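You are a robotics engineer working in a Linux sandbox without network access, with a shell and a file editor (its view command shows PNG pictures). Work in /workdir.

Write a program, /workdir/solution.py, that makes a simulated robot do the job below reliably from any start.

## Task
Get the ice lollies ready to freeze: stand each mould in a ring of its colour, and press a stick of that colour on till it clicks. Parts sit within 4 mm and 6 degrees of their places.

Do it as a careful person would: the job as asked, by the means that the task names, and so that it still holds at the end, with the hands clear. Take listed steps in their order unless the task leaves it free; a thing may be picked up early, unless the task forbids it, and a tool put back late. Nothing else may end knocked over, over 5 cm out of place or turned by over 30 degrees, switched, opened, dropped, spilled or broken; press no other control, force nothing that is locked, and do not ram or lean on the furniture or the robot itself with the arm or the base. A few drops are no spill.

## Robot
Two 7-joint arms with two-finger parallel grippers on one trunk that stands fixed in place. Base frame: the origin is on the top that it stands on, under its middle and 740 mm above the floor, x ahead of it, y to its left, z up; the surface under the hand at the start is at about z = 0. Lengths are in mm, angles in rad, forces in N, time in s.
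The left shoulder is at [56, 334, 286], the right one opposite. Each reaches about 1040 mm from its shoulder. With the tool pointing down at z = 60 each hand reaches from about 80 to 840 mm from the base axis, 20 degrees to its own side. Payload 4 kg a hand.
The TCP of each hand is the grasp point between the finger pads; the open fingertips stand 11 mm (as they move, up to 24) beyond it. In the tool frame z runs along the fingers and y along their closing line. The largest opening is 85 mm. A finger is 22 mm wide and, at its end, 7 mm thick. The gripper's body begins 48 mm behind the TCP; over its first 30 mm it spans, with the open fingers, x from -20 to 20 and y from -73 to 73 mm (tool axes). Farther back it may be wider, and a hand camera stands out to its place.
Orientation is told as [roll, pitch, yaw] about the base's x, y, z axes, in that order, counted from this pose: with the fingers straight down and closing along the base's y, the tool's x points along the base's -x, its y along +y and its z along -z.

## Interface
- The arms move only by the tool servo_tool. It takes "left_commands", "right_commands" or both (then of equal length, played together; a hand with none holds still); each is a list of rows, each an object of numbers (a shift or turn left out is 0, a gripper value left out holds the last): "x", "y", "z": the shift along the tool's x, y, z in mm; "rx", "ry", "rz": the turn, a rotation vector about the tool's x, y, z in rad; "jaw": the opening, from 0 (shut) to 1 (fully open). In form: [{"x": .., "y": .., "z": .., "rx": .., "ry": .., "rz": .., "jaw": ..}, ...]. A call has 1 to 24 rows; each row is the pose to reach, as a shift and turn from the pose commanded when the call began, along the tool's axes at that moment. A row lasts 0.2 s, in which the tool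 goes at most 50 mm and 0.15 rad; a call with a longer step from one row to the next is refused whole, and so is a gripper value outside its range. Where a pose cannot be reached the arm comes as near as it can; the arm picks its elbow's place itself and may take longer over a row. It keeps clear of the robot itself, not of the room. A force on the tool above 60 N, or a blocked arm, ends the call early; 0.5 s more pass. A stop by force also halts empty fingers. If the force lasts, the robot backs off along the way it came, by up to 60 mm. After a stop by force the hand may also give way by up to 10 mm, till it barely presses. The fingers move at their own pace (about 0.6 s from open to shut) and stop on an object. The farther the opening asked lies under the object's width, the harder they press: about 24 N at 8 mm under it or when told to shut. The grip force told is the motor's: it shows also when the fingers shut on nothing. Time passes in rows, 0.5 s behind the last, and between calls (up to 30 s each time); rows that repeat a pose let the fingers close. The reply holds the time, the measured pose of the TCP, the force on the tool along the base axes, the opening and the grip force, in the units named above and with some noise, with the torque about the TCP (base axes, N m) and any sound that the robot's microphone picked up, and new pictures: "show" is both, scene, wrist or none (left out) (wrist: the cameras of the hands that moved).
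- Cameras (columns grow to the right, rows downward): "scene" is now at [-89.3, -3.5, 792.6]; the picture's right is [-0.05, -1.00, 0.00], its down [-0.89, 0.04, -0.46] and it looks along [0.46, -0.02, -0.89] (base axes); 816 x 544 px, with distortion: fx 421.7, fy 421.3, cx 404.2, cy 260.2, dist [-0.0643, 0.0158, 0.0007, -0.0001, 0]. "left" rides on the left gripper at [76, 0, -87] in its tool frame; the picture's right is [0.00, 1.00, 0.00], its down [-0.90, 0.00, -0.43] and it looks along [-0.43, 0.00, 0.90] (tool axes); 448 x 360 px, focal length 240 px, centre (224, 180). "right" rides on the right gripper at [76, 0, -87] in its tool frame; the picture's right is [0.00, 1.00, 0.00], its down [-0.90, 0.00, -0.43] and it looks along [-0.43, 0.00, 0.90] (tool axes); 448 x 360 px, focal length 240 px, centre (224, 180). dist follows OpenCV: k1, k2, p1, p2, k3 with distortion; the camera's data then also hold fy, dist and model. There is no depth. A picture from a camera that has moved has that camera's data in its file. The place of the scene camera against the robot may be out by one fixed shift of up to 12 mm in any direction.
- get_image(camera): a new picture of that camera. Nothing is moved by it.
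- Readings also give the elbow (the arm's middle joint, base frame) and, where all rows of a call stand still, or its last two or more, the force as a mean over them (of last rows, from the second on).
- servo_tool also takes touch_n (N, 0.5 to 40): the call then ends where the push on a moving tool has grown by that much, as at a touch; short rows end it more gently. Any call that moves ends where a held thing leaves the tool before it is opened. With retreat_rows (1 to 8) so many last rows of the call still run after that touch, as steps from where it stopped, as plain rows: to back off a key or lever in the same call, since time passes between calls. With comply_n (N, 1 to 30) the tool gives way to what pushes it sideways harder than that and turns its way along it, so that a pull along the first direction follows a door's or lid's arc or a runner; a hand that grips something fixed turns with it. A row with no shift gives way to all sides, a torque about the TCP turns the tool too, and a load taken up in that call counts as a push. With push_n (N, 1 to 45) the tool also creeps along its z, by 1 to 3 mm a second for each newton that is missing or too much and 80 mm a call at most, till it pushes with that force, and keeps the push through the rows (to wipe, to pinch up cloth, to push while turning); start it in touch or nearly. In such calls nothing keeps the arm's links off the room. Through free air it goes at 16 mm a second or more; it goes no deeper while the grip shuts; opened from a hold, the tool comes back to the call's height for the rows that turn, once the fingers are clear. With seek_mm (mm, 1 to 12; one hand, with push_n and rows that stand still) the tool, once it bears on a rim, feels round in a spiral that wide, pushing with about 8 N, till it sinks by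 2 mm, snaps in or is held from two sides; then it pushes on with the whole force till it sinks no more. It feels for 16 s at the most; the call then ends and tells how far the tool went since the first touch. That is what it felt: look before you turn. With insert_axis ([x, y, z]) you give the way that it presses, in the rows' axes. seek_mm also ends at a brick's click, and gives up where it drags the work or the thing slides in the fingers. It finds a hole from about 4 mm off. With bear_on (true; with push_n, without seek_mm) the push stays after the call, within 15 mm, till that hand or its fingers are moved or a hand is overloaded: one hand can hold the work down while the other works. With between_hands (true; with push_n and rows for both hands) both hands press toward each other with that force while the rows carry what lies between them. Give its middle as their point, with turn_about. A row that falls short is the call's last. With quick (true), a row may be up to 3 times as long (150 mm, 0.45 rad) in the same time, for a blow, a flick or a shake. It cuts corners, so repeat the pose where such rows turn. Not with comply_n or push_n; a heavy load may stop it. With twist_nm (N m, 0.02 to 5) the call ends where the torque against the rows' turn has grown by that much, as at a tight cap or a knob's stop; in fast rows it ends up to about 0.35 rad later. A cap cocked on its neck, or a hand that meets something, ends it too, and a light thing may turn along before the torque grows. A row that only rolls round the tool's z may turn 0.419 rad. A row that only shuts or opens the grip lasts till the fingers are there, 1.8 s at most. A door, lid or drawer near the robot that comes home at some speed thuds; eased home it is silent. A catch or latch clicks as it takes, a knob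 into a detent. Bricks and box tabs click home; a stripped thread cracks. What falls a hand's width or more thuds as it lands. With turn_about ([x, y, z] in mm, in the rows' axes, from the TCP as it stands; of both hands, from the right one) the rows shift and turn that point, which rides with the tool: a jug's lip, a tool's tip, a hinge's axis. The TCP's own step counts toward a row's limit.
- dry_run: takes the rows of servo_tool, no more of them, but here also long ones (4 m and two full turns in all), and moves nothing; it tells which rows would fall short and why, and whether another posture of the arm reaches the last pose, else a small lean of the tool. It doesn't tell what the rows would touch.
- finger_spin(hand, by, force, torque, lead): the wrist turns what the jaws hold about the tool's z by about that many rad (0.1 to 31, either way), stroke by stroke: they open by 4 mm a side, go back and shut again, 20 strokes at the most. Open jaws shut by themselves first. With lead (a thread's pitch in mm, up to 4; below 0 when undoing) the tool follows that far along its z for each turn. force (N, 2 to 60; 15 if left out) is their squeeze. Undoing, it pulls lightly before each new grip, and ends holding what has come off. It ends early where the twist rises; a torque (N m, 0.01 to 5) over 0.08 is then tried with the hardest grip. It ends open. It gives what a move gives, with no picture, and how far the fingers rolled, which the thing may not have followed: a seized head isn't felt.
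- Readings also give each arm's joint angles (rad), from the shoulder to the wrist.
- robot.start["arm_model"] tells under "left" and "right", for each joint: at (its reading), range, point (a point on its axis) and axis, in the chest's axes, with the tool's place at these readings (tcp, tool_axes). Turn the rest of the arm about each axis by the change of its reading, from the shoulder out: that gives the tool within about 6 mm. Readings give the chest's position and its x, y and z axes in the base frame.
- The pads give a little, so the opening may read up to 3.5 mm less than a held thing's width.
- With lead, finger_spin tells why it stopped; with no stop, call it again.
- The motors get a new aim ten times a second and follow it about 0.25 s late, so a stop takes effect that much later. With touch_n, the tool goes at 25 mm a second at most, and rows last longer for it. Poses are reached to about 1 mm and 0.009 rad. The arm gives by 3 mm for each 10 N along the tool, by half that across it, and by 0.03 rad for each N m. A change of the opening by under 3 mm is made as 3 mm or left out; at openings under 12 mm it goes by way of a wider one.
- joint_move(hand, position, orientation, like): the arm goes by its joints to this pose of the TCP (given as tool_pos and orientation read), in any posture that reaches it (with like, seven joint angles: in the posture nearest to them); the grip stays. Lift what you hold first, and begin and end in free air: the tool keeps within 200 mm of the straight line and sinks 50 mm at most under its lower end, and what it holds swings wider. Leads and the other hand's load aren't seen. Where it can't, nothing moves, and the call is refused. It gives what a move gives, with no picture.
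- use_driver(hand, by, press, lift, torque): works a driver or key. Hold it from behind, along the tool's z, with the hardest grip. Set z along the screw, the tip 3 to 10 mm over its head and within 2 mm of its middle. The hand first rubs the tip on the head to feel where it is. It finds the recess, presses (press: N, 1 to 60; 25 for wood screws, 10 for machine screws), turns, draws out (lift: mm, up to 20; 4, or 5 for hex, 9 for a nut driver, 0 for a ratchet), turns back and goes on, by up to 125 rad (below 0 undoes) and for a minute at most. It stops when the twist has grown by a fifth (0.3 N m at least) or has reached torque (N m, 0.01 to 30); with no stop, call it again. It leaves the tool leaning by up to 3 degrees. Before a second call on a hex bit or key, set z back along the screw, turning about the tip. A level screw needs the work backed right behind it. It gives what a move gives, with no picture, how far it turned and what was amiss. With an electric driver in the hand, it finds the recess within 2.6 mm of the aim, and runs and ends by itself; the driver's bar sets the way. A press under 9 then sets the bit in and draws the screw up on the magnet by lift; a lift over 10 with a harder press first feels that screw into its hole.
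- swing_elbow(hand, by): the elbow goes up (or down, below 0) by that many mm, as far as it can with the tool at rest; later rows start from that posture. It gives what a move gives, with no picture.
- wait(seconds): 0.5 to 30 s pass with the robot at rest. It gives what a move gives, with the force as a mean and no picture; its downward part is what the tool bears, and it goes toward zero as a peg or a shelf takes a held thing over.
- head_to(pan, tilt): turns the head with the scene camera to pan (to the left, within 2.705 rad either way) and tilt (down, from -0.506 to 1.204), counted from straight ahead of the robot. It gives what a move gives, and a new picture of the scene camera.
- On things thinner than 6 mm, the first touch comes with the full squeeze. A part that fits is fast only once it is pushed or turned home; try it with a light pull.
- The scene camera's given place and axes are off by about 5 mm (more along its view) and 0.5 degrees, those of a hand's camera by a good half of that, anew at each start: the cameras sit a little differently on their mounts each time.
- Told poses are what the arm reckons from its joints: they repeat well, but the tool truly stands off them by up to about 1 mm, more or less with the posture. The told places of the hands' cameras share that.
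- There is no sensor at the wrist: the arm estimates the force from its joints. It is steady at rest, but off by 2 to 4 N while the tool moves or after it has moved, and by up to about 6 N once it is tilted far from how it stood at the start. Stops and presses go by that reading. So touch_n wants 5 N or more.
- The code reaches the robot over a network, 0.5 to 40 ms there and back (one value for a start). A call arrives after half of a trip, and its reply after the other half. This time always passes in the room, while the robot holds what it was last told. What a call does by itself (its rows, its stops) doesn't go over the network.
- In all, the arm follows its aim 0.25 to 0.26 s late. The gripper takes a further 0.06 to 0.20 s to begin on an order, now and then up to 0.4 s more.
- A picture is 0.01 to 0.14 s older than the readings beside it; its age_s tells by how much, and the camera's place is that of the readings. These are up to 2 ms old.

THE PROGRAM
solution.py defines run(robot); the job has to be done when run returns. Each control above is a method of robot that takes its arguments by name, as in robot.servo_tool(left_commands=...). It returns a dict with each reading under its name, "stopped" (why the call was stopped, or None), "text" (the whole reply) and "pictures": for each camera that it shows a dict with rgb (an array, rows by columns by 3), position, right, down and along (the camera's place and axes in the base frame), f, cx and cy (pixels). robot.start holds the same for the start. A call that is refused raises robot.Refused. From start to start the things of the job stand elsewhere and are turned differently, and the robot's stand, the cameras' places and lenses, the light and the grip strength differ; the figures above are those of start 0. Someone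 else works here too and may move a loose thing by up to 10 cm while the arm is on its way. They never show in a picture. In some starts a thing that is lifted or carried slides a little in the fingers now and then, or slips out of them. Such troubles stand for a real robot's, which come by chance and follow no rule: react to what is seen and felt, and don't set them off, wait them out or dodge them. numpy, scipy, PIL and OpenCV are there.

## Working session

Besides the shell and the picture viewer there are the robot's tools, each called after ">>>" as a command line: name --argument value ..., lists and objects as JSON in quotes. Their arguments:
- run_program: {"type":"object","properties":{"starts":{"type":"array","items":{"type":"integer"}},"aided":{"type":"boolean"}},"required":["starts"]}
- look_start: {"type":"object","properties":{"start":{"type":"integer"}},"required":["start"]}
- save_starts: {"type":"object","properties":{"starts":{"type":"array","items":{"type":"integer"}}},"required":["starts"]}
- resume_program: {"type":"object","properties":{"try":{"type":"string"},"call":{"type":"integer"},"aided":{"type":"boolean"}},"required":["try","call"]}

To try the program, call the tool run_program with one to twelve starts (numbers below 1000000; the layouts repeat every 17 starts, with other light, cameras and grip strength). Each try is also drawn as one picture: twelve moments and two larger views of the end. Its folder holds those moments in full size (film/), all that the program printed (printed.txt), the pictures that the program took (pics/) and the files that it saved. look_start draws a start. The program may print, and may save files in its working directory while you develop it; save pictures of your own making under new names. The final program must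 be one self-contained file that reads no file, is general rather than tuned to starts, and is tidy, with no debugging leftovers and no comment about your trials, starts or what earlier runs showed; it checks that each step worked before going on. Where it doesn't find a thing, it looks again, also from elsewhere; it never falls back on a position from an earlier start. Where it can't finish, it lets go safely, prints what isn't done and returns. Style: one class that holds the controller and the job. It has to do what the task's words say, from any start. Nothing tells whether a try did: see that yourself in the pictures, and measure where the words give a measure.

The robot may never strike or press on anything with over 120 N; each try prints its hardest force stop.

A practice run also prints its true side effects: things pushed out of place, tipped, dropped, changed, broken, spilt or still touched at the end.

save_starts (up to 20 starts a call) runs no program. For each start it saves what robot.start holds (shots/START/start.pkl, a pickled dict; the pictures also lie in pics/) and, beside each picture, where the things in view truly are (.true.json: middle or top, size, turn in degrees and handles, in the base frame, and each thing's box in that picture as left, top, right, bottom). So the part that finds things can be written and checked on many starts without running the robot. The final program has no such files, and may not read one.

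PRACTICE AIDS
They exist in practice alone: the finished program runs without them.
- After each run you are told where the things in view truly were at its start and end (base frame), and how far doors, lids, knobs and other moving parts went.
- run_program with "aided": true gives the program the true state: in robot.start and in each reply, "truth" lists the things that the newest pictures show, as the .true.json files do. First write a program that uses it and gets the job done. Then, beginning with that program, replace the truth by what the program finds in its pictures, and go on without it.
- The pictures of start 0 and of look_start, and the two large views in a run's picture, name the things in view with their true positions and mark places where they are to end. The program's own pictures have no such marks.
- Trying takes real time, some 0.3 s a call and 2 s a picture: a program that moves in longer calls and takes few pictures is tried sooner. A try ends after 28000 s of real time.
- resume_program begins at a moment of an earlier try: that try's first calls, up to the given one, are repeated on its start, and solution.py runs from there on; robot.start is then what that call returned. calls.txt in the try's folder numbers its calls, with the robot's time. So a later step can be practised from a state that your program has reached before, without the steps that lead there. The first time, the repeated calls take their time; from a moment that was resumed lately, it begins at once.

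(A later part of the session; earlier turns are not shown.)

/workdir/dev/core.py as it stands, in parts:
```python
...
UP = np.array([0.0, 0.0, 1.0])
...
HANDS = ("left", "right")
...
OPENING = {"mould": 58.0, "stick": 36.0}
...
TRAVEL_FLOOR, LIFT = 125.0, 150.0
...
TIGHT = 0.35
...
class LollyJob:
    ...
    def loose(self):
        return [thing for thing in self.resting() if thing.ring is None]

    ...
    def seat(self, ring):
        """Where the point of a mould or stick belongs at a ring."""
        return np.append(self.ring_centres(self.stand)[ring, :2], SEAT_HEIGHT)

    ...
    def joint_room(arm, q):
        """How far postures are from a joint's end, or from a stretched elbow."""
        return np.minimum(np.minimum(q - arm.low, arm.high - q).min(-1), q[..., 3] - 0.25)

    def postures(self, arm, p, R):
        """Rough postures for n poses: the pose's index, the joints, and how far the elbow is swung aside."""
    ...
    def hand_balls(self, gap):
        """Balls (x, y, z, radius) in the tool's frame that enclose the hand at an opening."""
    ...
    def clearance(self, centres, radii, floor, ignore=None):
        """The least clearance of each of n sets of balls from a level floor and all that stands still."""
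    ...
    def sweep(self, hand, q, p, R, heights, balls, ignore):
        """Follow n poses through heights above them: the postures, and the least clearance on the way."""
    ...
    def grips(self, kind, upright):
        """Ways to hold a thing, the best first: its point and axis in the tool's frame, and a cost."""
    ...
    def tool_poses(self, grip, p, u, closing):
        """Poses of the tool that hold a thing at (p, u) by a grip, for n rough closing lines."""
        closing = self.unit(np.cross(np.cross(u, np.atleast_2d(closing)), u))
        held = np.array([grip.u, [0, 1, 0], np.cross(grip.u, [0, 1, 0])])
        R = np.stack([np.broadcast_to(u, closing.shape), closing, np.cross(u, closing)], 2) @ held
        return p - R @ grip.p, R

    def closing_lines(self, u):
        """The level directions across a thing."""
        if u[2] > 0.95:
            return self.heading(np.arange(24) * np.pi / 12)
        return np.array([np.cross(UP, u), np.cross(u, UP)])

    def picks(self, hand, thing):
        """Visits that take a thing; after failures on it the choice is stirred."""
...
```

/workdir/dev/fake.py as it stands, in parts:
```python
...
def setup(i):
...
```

```bash
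cd /workdir && cat > dev/why.py <<'E'
import sys; sys.path.insert(0,'dev')
from fake import *
def why(j,t):
    print('stick',t.p.round(),t.u.round(2),'stand',j.stand.round(1),'holder',j.holder.round(1),'leaf',j.leaflet.round(1),'wall',j.wall.round(1))
    balls=j.hand_balls(OPENING[t.kind])
    for g in j.grips(t.kind,t.u[2]>.95)[::2]:
        p,R=j.tool_poses(g,t.p,t.u,j.closing_lines(t.u)); k=R[:,2,2].argmin(); p,R=p[k:k+1],R[k:k+1]
        C=p[:,None]+balls[:,:3]@R.transpose(0,2,1); per=np.array([j.clearance(C[:,i:i+1],balls[i:i+1,3],0.,t)[0] for i in range(len(balls))])
        out='  b%4d hand %.2f ball %s'%(round(np.degrees(np.arctan2(g.u[0],-g.u[2]))),per.min(),balls[per.argmin()].round())
        for h in HANDS:
            arm=j.arms[h]; idx,q,sw=j.postures(arm,p,R); d=np.linalg.norm(p[0]-310*R[0,:,2]-arm.points[1])
            out+=' | %s d%.0f n%d'%(h[0],d,len(q))
            if len(q):
                path,least=j.sweep(h,q,p[idx],R[idx],np.linspace(0,LIFT,5),balls,t); room=j.joint_room(arm,path).min(1); k=np.lexsort((room,least))[-1]
                out+=' cl %.2f room %.2f'%(least[k],room[k])+(' q%s->%s'%(path[k,0].round(1),path[k,-1].round(1)) if least[k]<0 and per.min()>TIGHT else '')
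        print(out)
if __name__=='__main__':
  for i in map(int,sys.argv[1:]):
    j=setup(i); j.things=[t for t in j.things if t.kind=='stick']
    for r in range(6): j.things.append(SimpleNamespace(kind='mould',colour=j.ring_colours[r],p=j.seat(r),u=UP,ring=r,failures=0))
    for t in j.loose():
        if not any(next(j.picks(h,t),None) for h in HANDS): print(i,end=' '); why(j,t)
E
python dev/why.py 2 3 4 5 7 8 9 10 13 14
```

```text
2 stick [ 172. -332.   23.] [-0.5   0.87  0.  ] stand [406.  72.   0.] holder [ 340.  -270.    -1.6] leaf [585.  -75.    6.2] wall [845.  -35.    6.3]
  b -45 hand -1.57 ball [  0.  47. -59.  16.] | l d450 n26 cl -3.45 room 0.32 | r d225 n0
  b -30 hand -1.04 ball [  0.  47. -59.  16.] | l d419 n25 cl -1.00 room -0.08 | r d287 n24 cl -1.00 room 0.05
  b -60 hand -2.64 ball [  0.  56. -85.  16.] | l d508 n24 cl -4.68 room 0.40 | r d165 n0
  b  45 hand -1.57 ball [  0. -47. -59.  16.] | l d450 n26 cl -3.45 room 0.66 | r d225 n0
  b  60 hand -2.64 ball [  0. -56. -85.  16.] | l d508 n24 cl -4.68 room 0.40 | r d165 n0
  b -72 hand -2.88 ball [  0.  56. -85.  16.] | l d566 n24 cl -2.98 room 0.04 | r d128 n0
  b  72 hand -2.88 ball [  0. -56. -85.  16.] | l d566 n24 cl -2.97 room 0.04 | r d128 n0
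  b  85 hand -1.83 ball [  0. -56. -85.  16.] | l d635 n23 cl -1.00 room 0.03 | r d115 n0
  b -85 hand -1.83 ball [  0.  56. -85.  16.] | l d635 n23 cl -1.00 room 0.04 | r d115 n0
2 stick [ 464. -234.   23.] [-0.75 -0.66  0.  ] stand [406.  72.   0.] holder [ 340.  -270.    -1.6] leaf [585.  -75.    6.2] wall [845.  -35.    6.3]
  b -45 hand -1.97 ball [  0. -30. -24.  19.] | l d766 n0 | r d226 n0
  b -30 hand -4.06 ball [-42.   0. -97.  20.] | l d794 n0 | r d225 n0
  b -60 hand -1.32 ball [  0. -30. -24.  19.] | l d739 n0 | r d266 n23 cl -1.00 room 0.10
  b  45 hand -3.52 ball [  79.    0. -100.   21.] | l d766 n0 | r d226 n0
  b  60 hand -1.32 ball [  0.  30. -24.  19.] | l d739 n0 | r d266 n23 cl -1.00 room 0.10
  b -72 hand -0.68 ball [  0. -30. -24.  19.] | l d722 n24 cl -1.00 room -0.20 | r d316 n26 cl -0.68 room 0.20
  b  72 hand -0.68 ball [  0.  30. -24.  19.] | l d722 n24 cl -1.00 room -0.20 | r d316 n26 cl -0.68 room 0.20
  b  85 hand 0.12 ball [  0.  30. -24.  19.] | l d707 n25 cl -1.00 room 0.02 | r d379 n25 cl 0.12 room 0.43
  b -85 hand 0.12 ball [  0. -30. -24.  19.] | l d707 n25 cl -1.00 room 0.02 | r d379 n25 cl 0.12 room 0.43
3 stick [ 540. -145.   23.] [0.8 0.6 0. ] stand [300.   50.    1.6] holder [ 291.  -214.    -1.5] leaf [4.95e+02 1.25e+02 1.00e-01] wall [755.  20.   0.]
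  b -45 hand -5.05 ball [   0.    0. -245.   40.] | l d757 n0 | r d763 n0
  b -30 hand -6.86 ball [  0.  56. -85.  16.] | l d788 n0 | r d819 n0
  b -60 hand -3.47 ball [   0.    0. -245.   40.] | l d728 n0 | r d696 n21 cl -1.00 room -0.06
  b  45 hand -5.05 ball [   0.    0. -245.   40.] | l d757 n0 | r d763 n0
  b  60 hand -6.39 ball [  50.  -28. -156.   25.] | l d728 n0 | r d696 n21 cl -1.00 room -0.06
  b -72 hand -1.82 ball [ -42.    0. -113.   19.] | l d708 n24 cl -1.82 room -0.02 | r d636 n19 cl -1.00 room 0.10
  b  72 hand -3.84 ball [  50.  -28. -156.   25.] | l d708 n24 cl -3.84 room 0.03 | r d636 n19 cl -1.00 room 0.10
  b  85 hand -2.29 ball [  79.    0. -100.   21.] | l d690 n25 cl -2.29 room 0.20 | r d566 n21 cl -1.00 room -0.04
  b -85 hand -0.34 ball [-42.   0. -97.  20.] | l d690 n25 cl -0.34 room 0.21 | r d566 n21 cl -0.34 room 0.41
4 stick [133.  37.  23.] [-0.95 -0.33  0.  ] stand [4.40e+02 1.31e+02 1.00e-01] holder [ 340.  -170.    -1.6] leaf [600.  185.    6.2] wall [845.   65.    6.3]
  b -45 hand -4.67 ball [ -42.    0. -113.   19.] | l d416 n24 cl -4.67 room 0.15 | r d336 n19 cl -1.00 room 0.02
  b -30 hand -4.03 ball [   0.    0. -125.   40.] | l d462 n18 cl -4.57 room 0.69 | r d362 n21 cl -1.00 room -0.04
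  b -60 hand -4.41 ball [-42.   0. -97.  20.] | l d373 n22 cl -1.00 room -0.21 | r d329 n26 cl -2.39 room 0.09
  b  45 hand -4.38 ball [  52.    0. -115.   12.] | l d416 n24 cl -4.38 room 0.54 | r d336 n19 cl -1.00 room 0.02
  b  60 hand -4.40 ball [  79.    0. -100.   21.] | l d373 n22 cl -1.00 room -0.21 | r d329 n26 cl -2.79 room 0.09
  b -72 hand -2.61 ball [-42.   0. -97.  20.] | l d343 n24 cl -1.00 room 0.06 | r d339 n24 cl -1.00 room 0.11
  b  72 hand -3.45 ball [  79.    0. -100.   21.] | l d343 n24 cl -1.48 room 0.05 | r d339 n24 cl -1.48 room 0.09
  b  85 hand -1.32 ball [  79.    0. -100.   21.] | l d320 n22 cl -1.32 room 0.21 | r d363 n22 cl -1.32 room 0.34
  b -85 hand -1.02 ball [-42.   0. -97.  20.] | l d320 n22 cl -1.02 room 0.21 | r d363 n22 cl -1.02 room 0.34
5 stick [ 220. -156.   23.] [ 0.52 -0.86  0.  ] stand [451.  -28.    2.8] holder [ 340.  -270.    -1.6] leaf [615.  30.   0.] wall [825.  20.   0.]
  b -45 hand -1.79 ball [  0.  30. -24.  19.] | l d765 n0 | r d294 n25 cl -1.00 room 0.10
  b -30 hand -3.89 ball [-42.   0. -97.  20.] | l d821 n0 | r d342 n21 cl -1.00 room -0.02
  b -60 hand -1.35 ball [  0.  30. -24.  19.] | l d698 n21 cl -1.00 room 0.01 | r d257 n25 cl -1.00 room 0.07
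  b  45 hand -3.52 ball [  79.    0. -100.   21.] | l d765 n0 | r d294 n25 cl -1.00 room 0.09
  b  60 hand -1.35 ball [  0. -30. -24.  19.] | l d698 n21 cl -1.00 room -0.18 | r d257 n25 cl -1.00 room 0.07
  b -72 hand -0.91 ball [  0.  30. -24.  19.] | l d637 n23 cl -0.91 room 0.26 | r d239 n0
  b  72 hand -0.91 ball [  0. -30. -24.  19.] | l d637 n23 cl -0.91 room 0.36 | r d239 n0
  b  85 hand -0.18 ball [  0. -30. -24.  19.] | l d567 n25 cl -0.18 room 0.41 | r d238 n0
  b -85 hand -0.18 ball [  0.  30. -24.  19.] | l d567 n25 cl -0.18 room 0.35 | r d238 n0
5 stick [ 150. -347.   23.] [0.02 1.   0.  ] stand [451.  -28.    2.8] holder [ 340.  -270.    -1.6] leaf [615.  30.   0.] wall [825.  20.   0.]
  b -45 hand 0.09 ball [  0.  30. -24.  19.] | l d441 n26 cl -1.10 room 0.60 | r d261 n25 cl -1.00 room 0.05
  b -30 hand -0.16 ball [  0. -30. -24.  19.] | l d403 n23 cl -0.16 room 0.36 | r d324 n23 cl -0.16 room 0.17
  b -60 hand -0.42 ball [  0.  47. -59.  16.] | l d506 n26 cl -2.47 room 0.87 | r d198 n0
  b  45 hand 0.09 ball [  0. -30. -24.  19.] | l d441 n26 cl -1.10 room 0.60 | r d261 n25 cl -1.00 room 0.05
  b  60 hand -0.42 ball [  0. -47. -59.  16.] | l d506 n26 cl -2.47 room 0.61 | r d198 n0
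  b -72 hand -1.72 ball [  0.  56. -85.  16.] | l d569 n25 cl -1.72 room 0.04 | r d151 n0
  b  72 hand -1.72 ball [  0. -56. -85.  16.] | l d569 n25 cl -1.72 room 0.04 | r d151 n0
  b  85 hand -3.29 ball [  0. -56. -85.  16.] | l d643 n23 cl -1.00 room 0.08 | r d114 n0
  b -85 hand -3.29 ball [  0.  56. -85.  16.] | l d643 n23 cl -3.29 room 0.09 | r d114 n0
7 stick [ 319. -340.   23.] [ 0.93 -0.36  0.  ] stand [ 435. -167.    3.] holder [ 340.  -470.    -1.6] leaf [ 575. -165.    0.] wall [ 835. -180.   -0.]
  b -45 hand -3.33 ball [  0. -30. -24.  19.] | l d912 n0 | r d505 n23 cl -1.00 room 0.03
  b -30 hand -4.02 ball [  0. -30. -24.  19.] | l d959 n0 | r d563 n17 cl -1.00 room 0.04
  b -60 hand -2.73 ball [  0. -30. -24.  19.] | l d858 n0 | r d438 n24 cl -1.00 room 0.05
  b  45 hand -3.33 ball [  0.  30. -24.  19.] | l d912 n0 | r d505 n23 cl -1.00 room 0.00
  b  60 hand -2.73 ball [  0.  30. -24.  19.] | l d858 n0 | r d438 n25 cl -1.00 room 0.05
  b -72 hand -2.41 ball [  0. -30. -24.  19.] | l d811 n0 | r d378 n25 cl -1.00 room 0.04
  b  72 hand -2.41 ball [  0.  30. -24.  19.] | l d811 n0 | r d378 n25 cl -2.41 room 0.40
  b  85 hand -2.24 ball [  0.  30. -24.  19.] | l d759 n0 | r d310 n25 cl -2.24 room 0.23
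  b -85 hand -2.24 ball [  0. -30. -24.  19.] | l d759 n0 | r d310 n25 cl -2.24 room 0.09
8 stick [ 174. -226.   23.] [ 0.07 -1.    0.  ] stand [208.  -19.    1.7] holder [ 340.  -270.    -1.6] leaf [570.  85.   0.] wall [840.  -5.  -0.]
  b -45 hand -0.14 ball [  0. -56. -85.  16.] | l d825 n0 | r d197 n0
  b -30 hand -1.55 ball [-42.   0. -97.  20.] | l d881 n0 | r d257 n26 cl -1.00 room 0.02
  b -60 hand 0.31 ball [  0. -56. -85.  16.] | l d757 n0 | r d148 n0
  b  45 hand -0.14 ball [  0.  56. -85.  16.] | l d825 n0 | r d197 n0
  b  60 hand 0.31 ball [  0.  56. -85.  16.] | l d757 n0 | r d148 n0
  b -72 hand -0.07 ball [   0.    0. -310.   57.] | l d696 n22 cl -0.71 room 0.14 | r d131 n0
  b  72 hand -0.07 ball [   0.    0. -310.   57.] | l d696 n23 cl -0.71 room 0.14 | r d131 n0
  b  85 hand 0.25 ball [   0.    0. -310.   57.] | l d624 n25 cl 0.03 room 0.33 | r d145 n0
  b -85 hand 0.25 ball [   0.    0. -310.   57.] | l d624 n24 cl 0.25 room 0.30 | r d145 n0
9 stick [ 237. -272.   23.] [ 0.74 -0.67  0.  ] stand [366.  -29.    1.7] holder [ 340.  -270.    -1.6] leaf [585.   45.    6.1] wall [835.  -40.    6.3]
  b -45 hand -3.33 ball [  0.  30. -24.  19.] | l d858 n0 | r d381 n21 cl -3.33 room 0.39
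  b -30 hand -4.10 ball [  0.  30. -24.  19.] | l d910 n0 | r d437 n21 cl -1.00 room 0.07
  b -60 hand -2.73 ball [  0.  30. -24.  19.] | l d796 n0 | r d320 n26 cl -1.00 room 0.04
  b  45 hand -3.33 ball [  0. -30. -24.  19.] | l d858 n0 | r d381 n21 cl -3.33 room 0.39
  b  60 hand -2.73 ball [  0. -30. -24.  19.] | l d796 n0 | r d320 n26 cl -1.00 room 0.04
  b -72 hand -2.41 ball [  0.  30. -24.  19.] | l d740 n0 | r d271 n26 cl -1.00 room 0.09
  b  72 hand -2.41 ball [  0. -30. -24.  19.] | l d740 n0 | r d271 n26 cl -1.00 room 0.09
  b  85 hand -2.05 ball [  0. -30. -24.  19.] | l d676 n23 cl -1.00 room 0.07 | r d222 n0
  b -85 hand -2.05 ball [  0.  30. -24.  19.] | l d676 n23 cl -1.00 room 0.06 | r d222 n0
9 stick [ 161. -376.   23.] [-0.03  1.    0.  ] stand [366.  -29.    1.7] holder [ 340.  -270.    -1.6] leaf [585.   45.    6.1] wall [835.  -40.    6.3]
  b -45 hand -0.91 ball [  0.  47. -59.  16.] | l d469 n26 cl -1.00 room 0.08 | r d233 n0
  b -30 hand -0.26 ball [  0.  47. -59.  16.] | l d430 n21 cl -1.24 room 0.57 | r d296 n24 cl -1.00 room 0.09
  b -60 hand -1.96 ball [  0.  56. -85.  16.] | l d535 n26 cl -4.01 room 0.40 | r d173 n0
  b  45 hand -0.91 ball [  0. -47. -59.  16.] | l d469 n26 cl -1.00 room 0.08 | r d233 n0
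  b  60 hand -1.96 ball [  0. -56. -85.  16.] | l d535 n26 cl -4.01 room 0.40 | r d173 n0
  b -72 hand -2.61 ball [  0.  56. -85.  16.] | l d599 n25 cl -2.61 room 0.05 | r d134 n0
  b  72 hand -2.61 ball [  0. -56. -85.  16.] | l d599 n25 cl -1.00 room 0.07 | r d134 n0
  b  85 hand -2.08 ball [  0. -56. -85.  16.] | l d673 n22 cl -2.08 room 0.05 | r d115 n0
  b -85 hand -2.08 ball [  0.  56. -85.  16.] | l d673 n23 cl -2.08 room 0.05 | r d115 n0
10 stick [ 214. -576.   23.] [ 0.75 -0.66  0.  ] stand [ 343.  -217.     1.5] holder [ 340.  -470.    -1.6] leaf [ 550. -250.    0.] wall [ 835. -240.    0.]
  b -45 hand -0.53 ball [  0.  30. -24.  19.] | l d1131 n0 | r d533 n24 cl -0.53 room 0.33
  b -30 hand -0.18 ball [  0.  30. -24.  19.] | l d1178 n0 | r d591 n20 cl -0.18 room 0.12
  b -60 hand -0.76 ball [  0.  30. -24.  19.] | l d1073 n0 | r d466 n24 cl -0.76 room 0.20
  b  45 hand -0.53 ball [  0. -30. -24.  19.] | l d1131 n0 | r d533 n25 cl -0.53 room 0.35
  b  60 hand -0.76 ball [  0. -30. -24.  19.] | l d1073 n0 | r d466 n25 cl -0.76 room 0.20
  b -72 hand -0.44 ball [  0.  30. -24.  19.] | l d1022 n0 | r d406 n24 cl -0.44 room 0.27
  b  72 hand -0.44 ball [  0. -30. -24.  19.] | l d1022 n0 | r d406 n25 cl -0.44 room 0.49
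  b  85 hand 0.32 ball [  0. -30. -24.  19.] | l d963 n0 | r d337 n23 cl 0.32 room 0.29
  b -85 hand 0.32 ball [  0.  30. -24.  19.] | l d963 n0 | r d337 n23 cl 0.32 room 0.29
10 stick [ 459. -202.   23.] [-0.87 -0.48  0.  ] stand [ 343.  -217.     1.5] holder [ 340.  -470.    -1.6] leaf [ 550. -250.    0.] wall [ 835. -240.    0.]
  b -45 hand -2.39 ball [  0. -18. -72.  26.] | l d684 n24 cl -2.39 room 0.07 | r d182 n0
  b -30 hand -3.07 ball [  0. -30. -24.  19.] | l d704 n26 cl -1.00 room 0.05 | r d168 n0
  b -60 hand -1.70 ball [  0. -30. -24.  19.] | l d670 n26 cl -1.00 room 0.05 | r d242 n0
  b  45 hand -2.55 ball [  79.    0. -100.   21.] | l d684 n24 cl -2.55 room 0.07 | r d182 n0
  b  60 hand -1.70 ball [  0.  30. -24.  19.] | l d670 n26 cl -1.00 room 0.05 | r d242 n0
  b -72 hand -1.38 ball [  0. -30. -24.  19.] | l d665 n24 cl -1.38 room 0.47 | r d305 n26 cl -1.38 room 0.16
  b  72 hand -1.38 ball [  0.  30. -24.  19.] | l d665 n24 cl -1.38 room 0.47 | r d305 n26 cl -1.38 room 0.16
  b  85 hand -0.99 ball [  0.  30. -24.  19.] | l d667 n25 cl -0.99 room 0.39 | r d378 n25 cl -0.99 room 0.44
  b -85 hand -0.99 ball [  0. -30. -24.  19.] | l d667 n25 cl -0.99 room 0.39 | r d378 n25 cl -0.99 room 0.44
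10 stick [ 221. -330.   23.] [0.03 1.   0.  ] stand [ 343.  -217.     1.5] holder [ 340.  -470.    -1.6] leaf [ 550. -250.    0.] wall [ 835. -240.    0.]
  b -45 hand -0.56 ball [  0. -30. -24.  19.] | l d448 n24 cl -0.56 room 0.47 | r d311 n23 cl -0.56 room 0.22
  b -30 hand -1.02 ball [  0. -47. -59.  16.] | l d413 n23 cl -1.00 room 0.09 | r d368 n23 cl -1.02 room 0.03
  b -60 hand -0.53 ball [  0. -30. -24.  19.] | l d509 n26 cl -0.53 room 0.42 | r d255 n0
  b  45 hand -0.56 ball [  0.  30. -24.  19.] | l d448 n24 cl -0.56 room 0.47 | r d311 n23 cl -0.56 room 0.22
  b  60 hand -0.53 ball [  0.  30. -24.  19.] | l d509 n26 cl -0.53 room 0.42 | r d255 n0
  b -72 hand -0.44 ball [  0. -30. -24.  19.] | l d569 n24 cl -0.44 room 0.65 | r d214 n0
  b  72 hand -0.44 ball [  0.  30. -24.  19.] | l d569 n24 cl -0.44 room 0.12 | r d214 n0
  b  85 hand -0.37 ball [  0.  30. -24.  19.] | l d641 n23 cl -0.37 room 0.62 | r d182 n0
  b -85 hand -0.37 ball [  0. -30. -24.  19.] | l d641 n23 cl -0.37 room 0.62 | r d182 n0
13 stick [ 730. -261.   23.] [ 1.   -0.03  0.  ] stand [356.  102.    2.7] holder [720. -10.   0.] leaf [500.  255.    1.6] wall [360.  485.    1.6]
  b -45 hand 1.66 ball [ -7. -22.  19.   4.] | l d1104 n0 | r d926 n0
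  b -30 hand 1.70 ball [ -7. -22.  19.   4.] | l d1152 n0 | r d981 n0
  b -60 hand 1.73 ball [ -7. -22.  19.   4.] | l d1047 n0 | r d858 n0
  b  45 hand 1.66 ball [  7. -22.  19.   4.] | l d1104 n0 | r d926 n0
  b  60 hand 1.73 ball [  7. -22.  19.   4.] | l d1047 n0 | r d858 n0
  b -72 hand 1.87 ball [ -7. -22.  19.   4.] | l d995 n0 | r d797 n0
  b  72 hand 1.87 ball [  7. -22.  19.   4.] | l d995 n0 | r d797 n0
  b  85 hand 2.11 ball [  7. -22.  19.   4.] | l d937 n0 | r d725 n13 cl -1.00 room -0.34 q[-3.  -1.3 -2.7  0.3 -0.4  1.6 -0. ]->[-3.1 -1.2 -2.7  0.2 -0.4  1.8 -0. ]
  b -85 hand 2.11 ball [ -7. -22.  19.   4.] | l d937 n0 | r d725 n13 cl -1.00 room -0.37 q[-3.  -1.3 -2.7  0.3  2.7 -1.6 -0. ]->[-3.1 -1.2 -2.7  0.2  2.8 -1.8 -0.1]
13 stick [716. 126.  23.] [0.45 0.89 0.  ] stand [356.  102.    2.7] holder [720. -10.   0.] leaf [500.  255.    1.6] wall [360.  485.    1.6]
  b -45 hand 1.66 ball [ -7. -22.  19.   4.] | l d772 n0 | r d1033 n0
  b -30 hand 1.00 ball [   0.    0. -310.   57.] | l d803 n0 | r d1084 n0
  b -60 hand 1.73 ball [ -7. -22.  19.   4.] | l d742 n0 | r d970 n0
  b  45 hand 1.66 ball [  7. -22.  19.   4.] | l d772 n0 | r d1033 n0
  b  60 hand 1.73 ball [  7. -22.  19.   4.] | l d742 n0 | r d970 n0
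  b -72 hand 1.87 ball [ -7. -22.  19.   4.] | l d720 n19 cl -1.00 room -0.43 q[ 0.3  1.4  1.2  0.5 -1.5  1.7  2.1]->[ 0.1  1.3  1.2 -0.2 -1.5  1.9  1.7] | r d913 n0
  b  72 hand 1.87 ball [  7. -22.  19.   4.] | l d720 n19 cl -1.00 room -0.42 q[ 0.3  1.4  1.2  0.5 -1.5  1.7 -1. ]->[ 0.1  1.3  1.2 -0.2 -1.5  1.9 -1.4] | r d913 n0
  b  85 hand 2.11 ball [  7. -22.  19.   4.] | l d701 n21 cl -1.00 room 0.08 q[ 0.5  1.4  1.2  0.7 -1.3  1.6 -1. ]->[ 0.4  1.2  1.2  0.3 -1.2  1.8 -1.2] | r d847 n0
  b -85 hand 2.11 ball [ -7. -22.  19.   4.] | l d701 n21 cl -1.00 room 0.08 q[ 0.5  1.4  1.2  0.7 -1.3  1.6  2.2]->[ 0.4  1.2  1.2  0.3 -1.2  1.8  2. ] | r d847 n0
13 stick [ 821. -146.   23.] [0.33 0.95 0.  ] stand [356.  102.    2.7] holder [720. -10.   0.] leaf [500.  255.    1.6] wall [360.  485.    1.6]
  b -45 hand -0.71 ball [  0.  30. -24.  19.] | l d878 n0 | r d946 n0
  b -30 hand -2.16 ball [  0.  47. -59.  16.] | l d887 n0 | r d988 n0
  b -60 hand 0.10 ball [  0.  30. -24.  19.] | l d877 n0 | r d898 n0
  b  45 hand -0.71 ball [  0. -30. -24.  19.] | l d878 n0 | r d946 n0
  b  60 hand 0.10 ball [  0. -30. -24.  19.] | l d877 n0 | r d898 n0
  b -72 hand 0.90 ball [  0.  30. -24.  19.] | l d881 n0 | r d857 n0
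  b  72 hand 0.90 ball [  0. -30. -24.  19.] | l d881 n0 | r d857 n0
  b  85 hand 1.90 ball [  0. -30. -24.  19.] | l d892 n0 | r d813 n0
  b -85 hand 1.90 ball [  0.  30. -24.  19.] | l d892 n0 | r d813 n0
14 stick [ 228. -376.   23.] [ 0.98 -0.19  0.  ] stand [347.  -28.    1.6] holder [ 340.  -270.    -1.6] leaf [585. -60.   0.] wall [825.  25.  -0.]
  b -45 hand -3.00 ball [  0.  30. -24.  19.] | l d867 n0 | r d427 n22 cl -3.00 room 0.17
  b -30 hand -3.47 ball [  0.  30. -24.  19.] | l d905 n0 | r d487 n22 cl -3.47 room 0.14
  b -60 hand -2.16 ball [  0.  30. -24.  19.] | l d825 n0 | r d358 n24 cl -1.00 room 0.05
  b  45 hand -3.00 ball [  0. -30. -24.  19.] | l d867 n0 | r d427 n23 cl -3.00 room 0.38
  b  60 hand -2.16 ball [  0. -30. -24.  19.] | l d825 n0 | r d358 n25 cl -1.00 room 0.05
  b -72 hand -1.32 ball [  0.  30. -24.  19.] | l d790 n0 | r d298 n24 cl -1.00 room 0.10
  b  72 hand -1.32 ball [  0. -30. -24.  19.] | l d790 n0 | r d298 n25 cl -1.00 room 0.10
  b  85 hand -0.28 ball [  0. -30. -24.  19.] | l d755 n0 | r d229 n0
  b -85 hand -0.28 ball [  0.  30. -24.  19.] | l d755 n0 | r d229 n0
```

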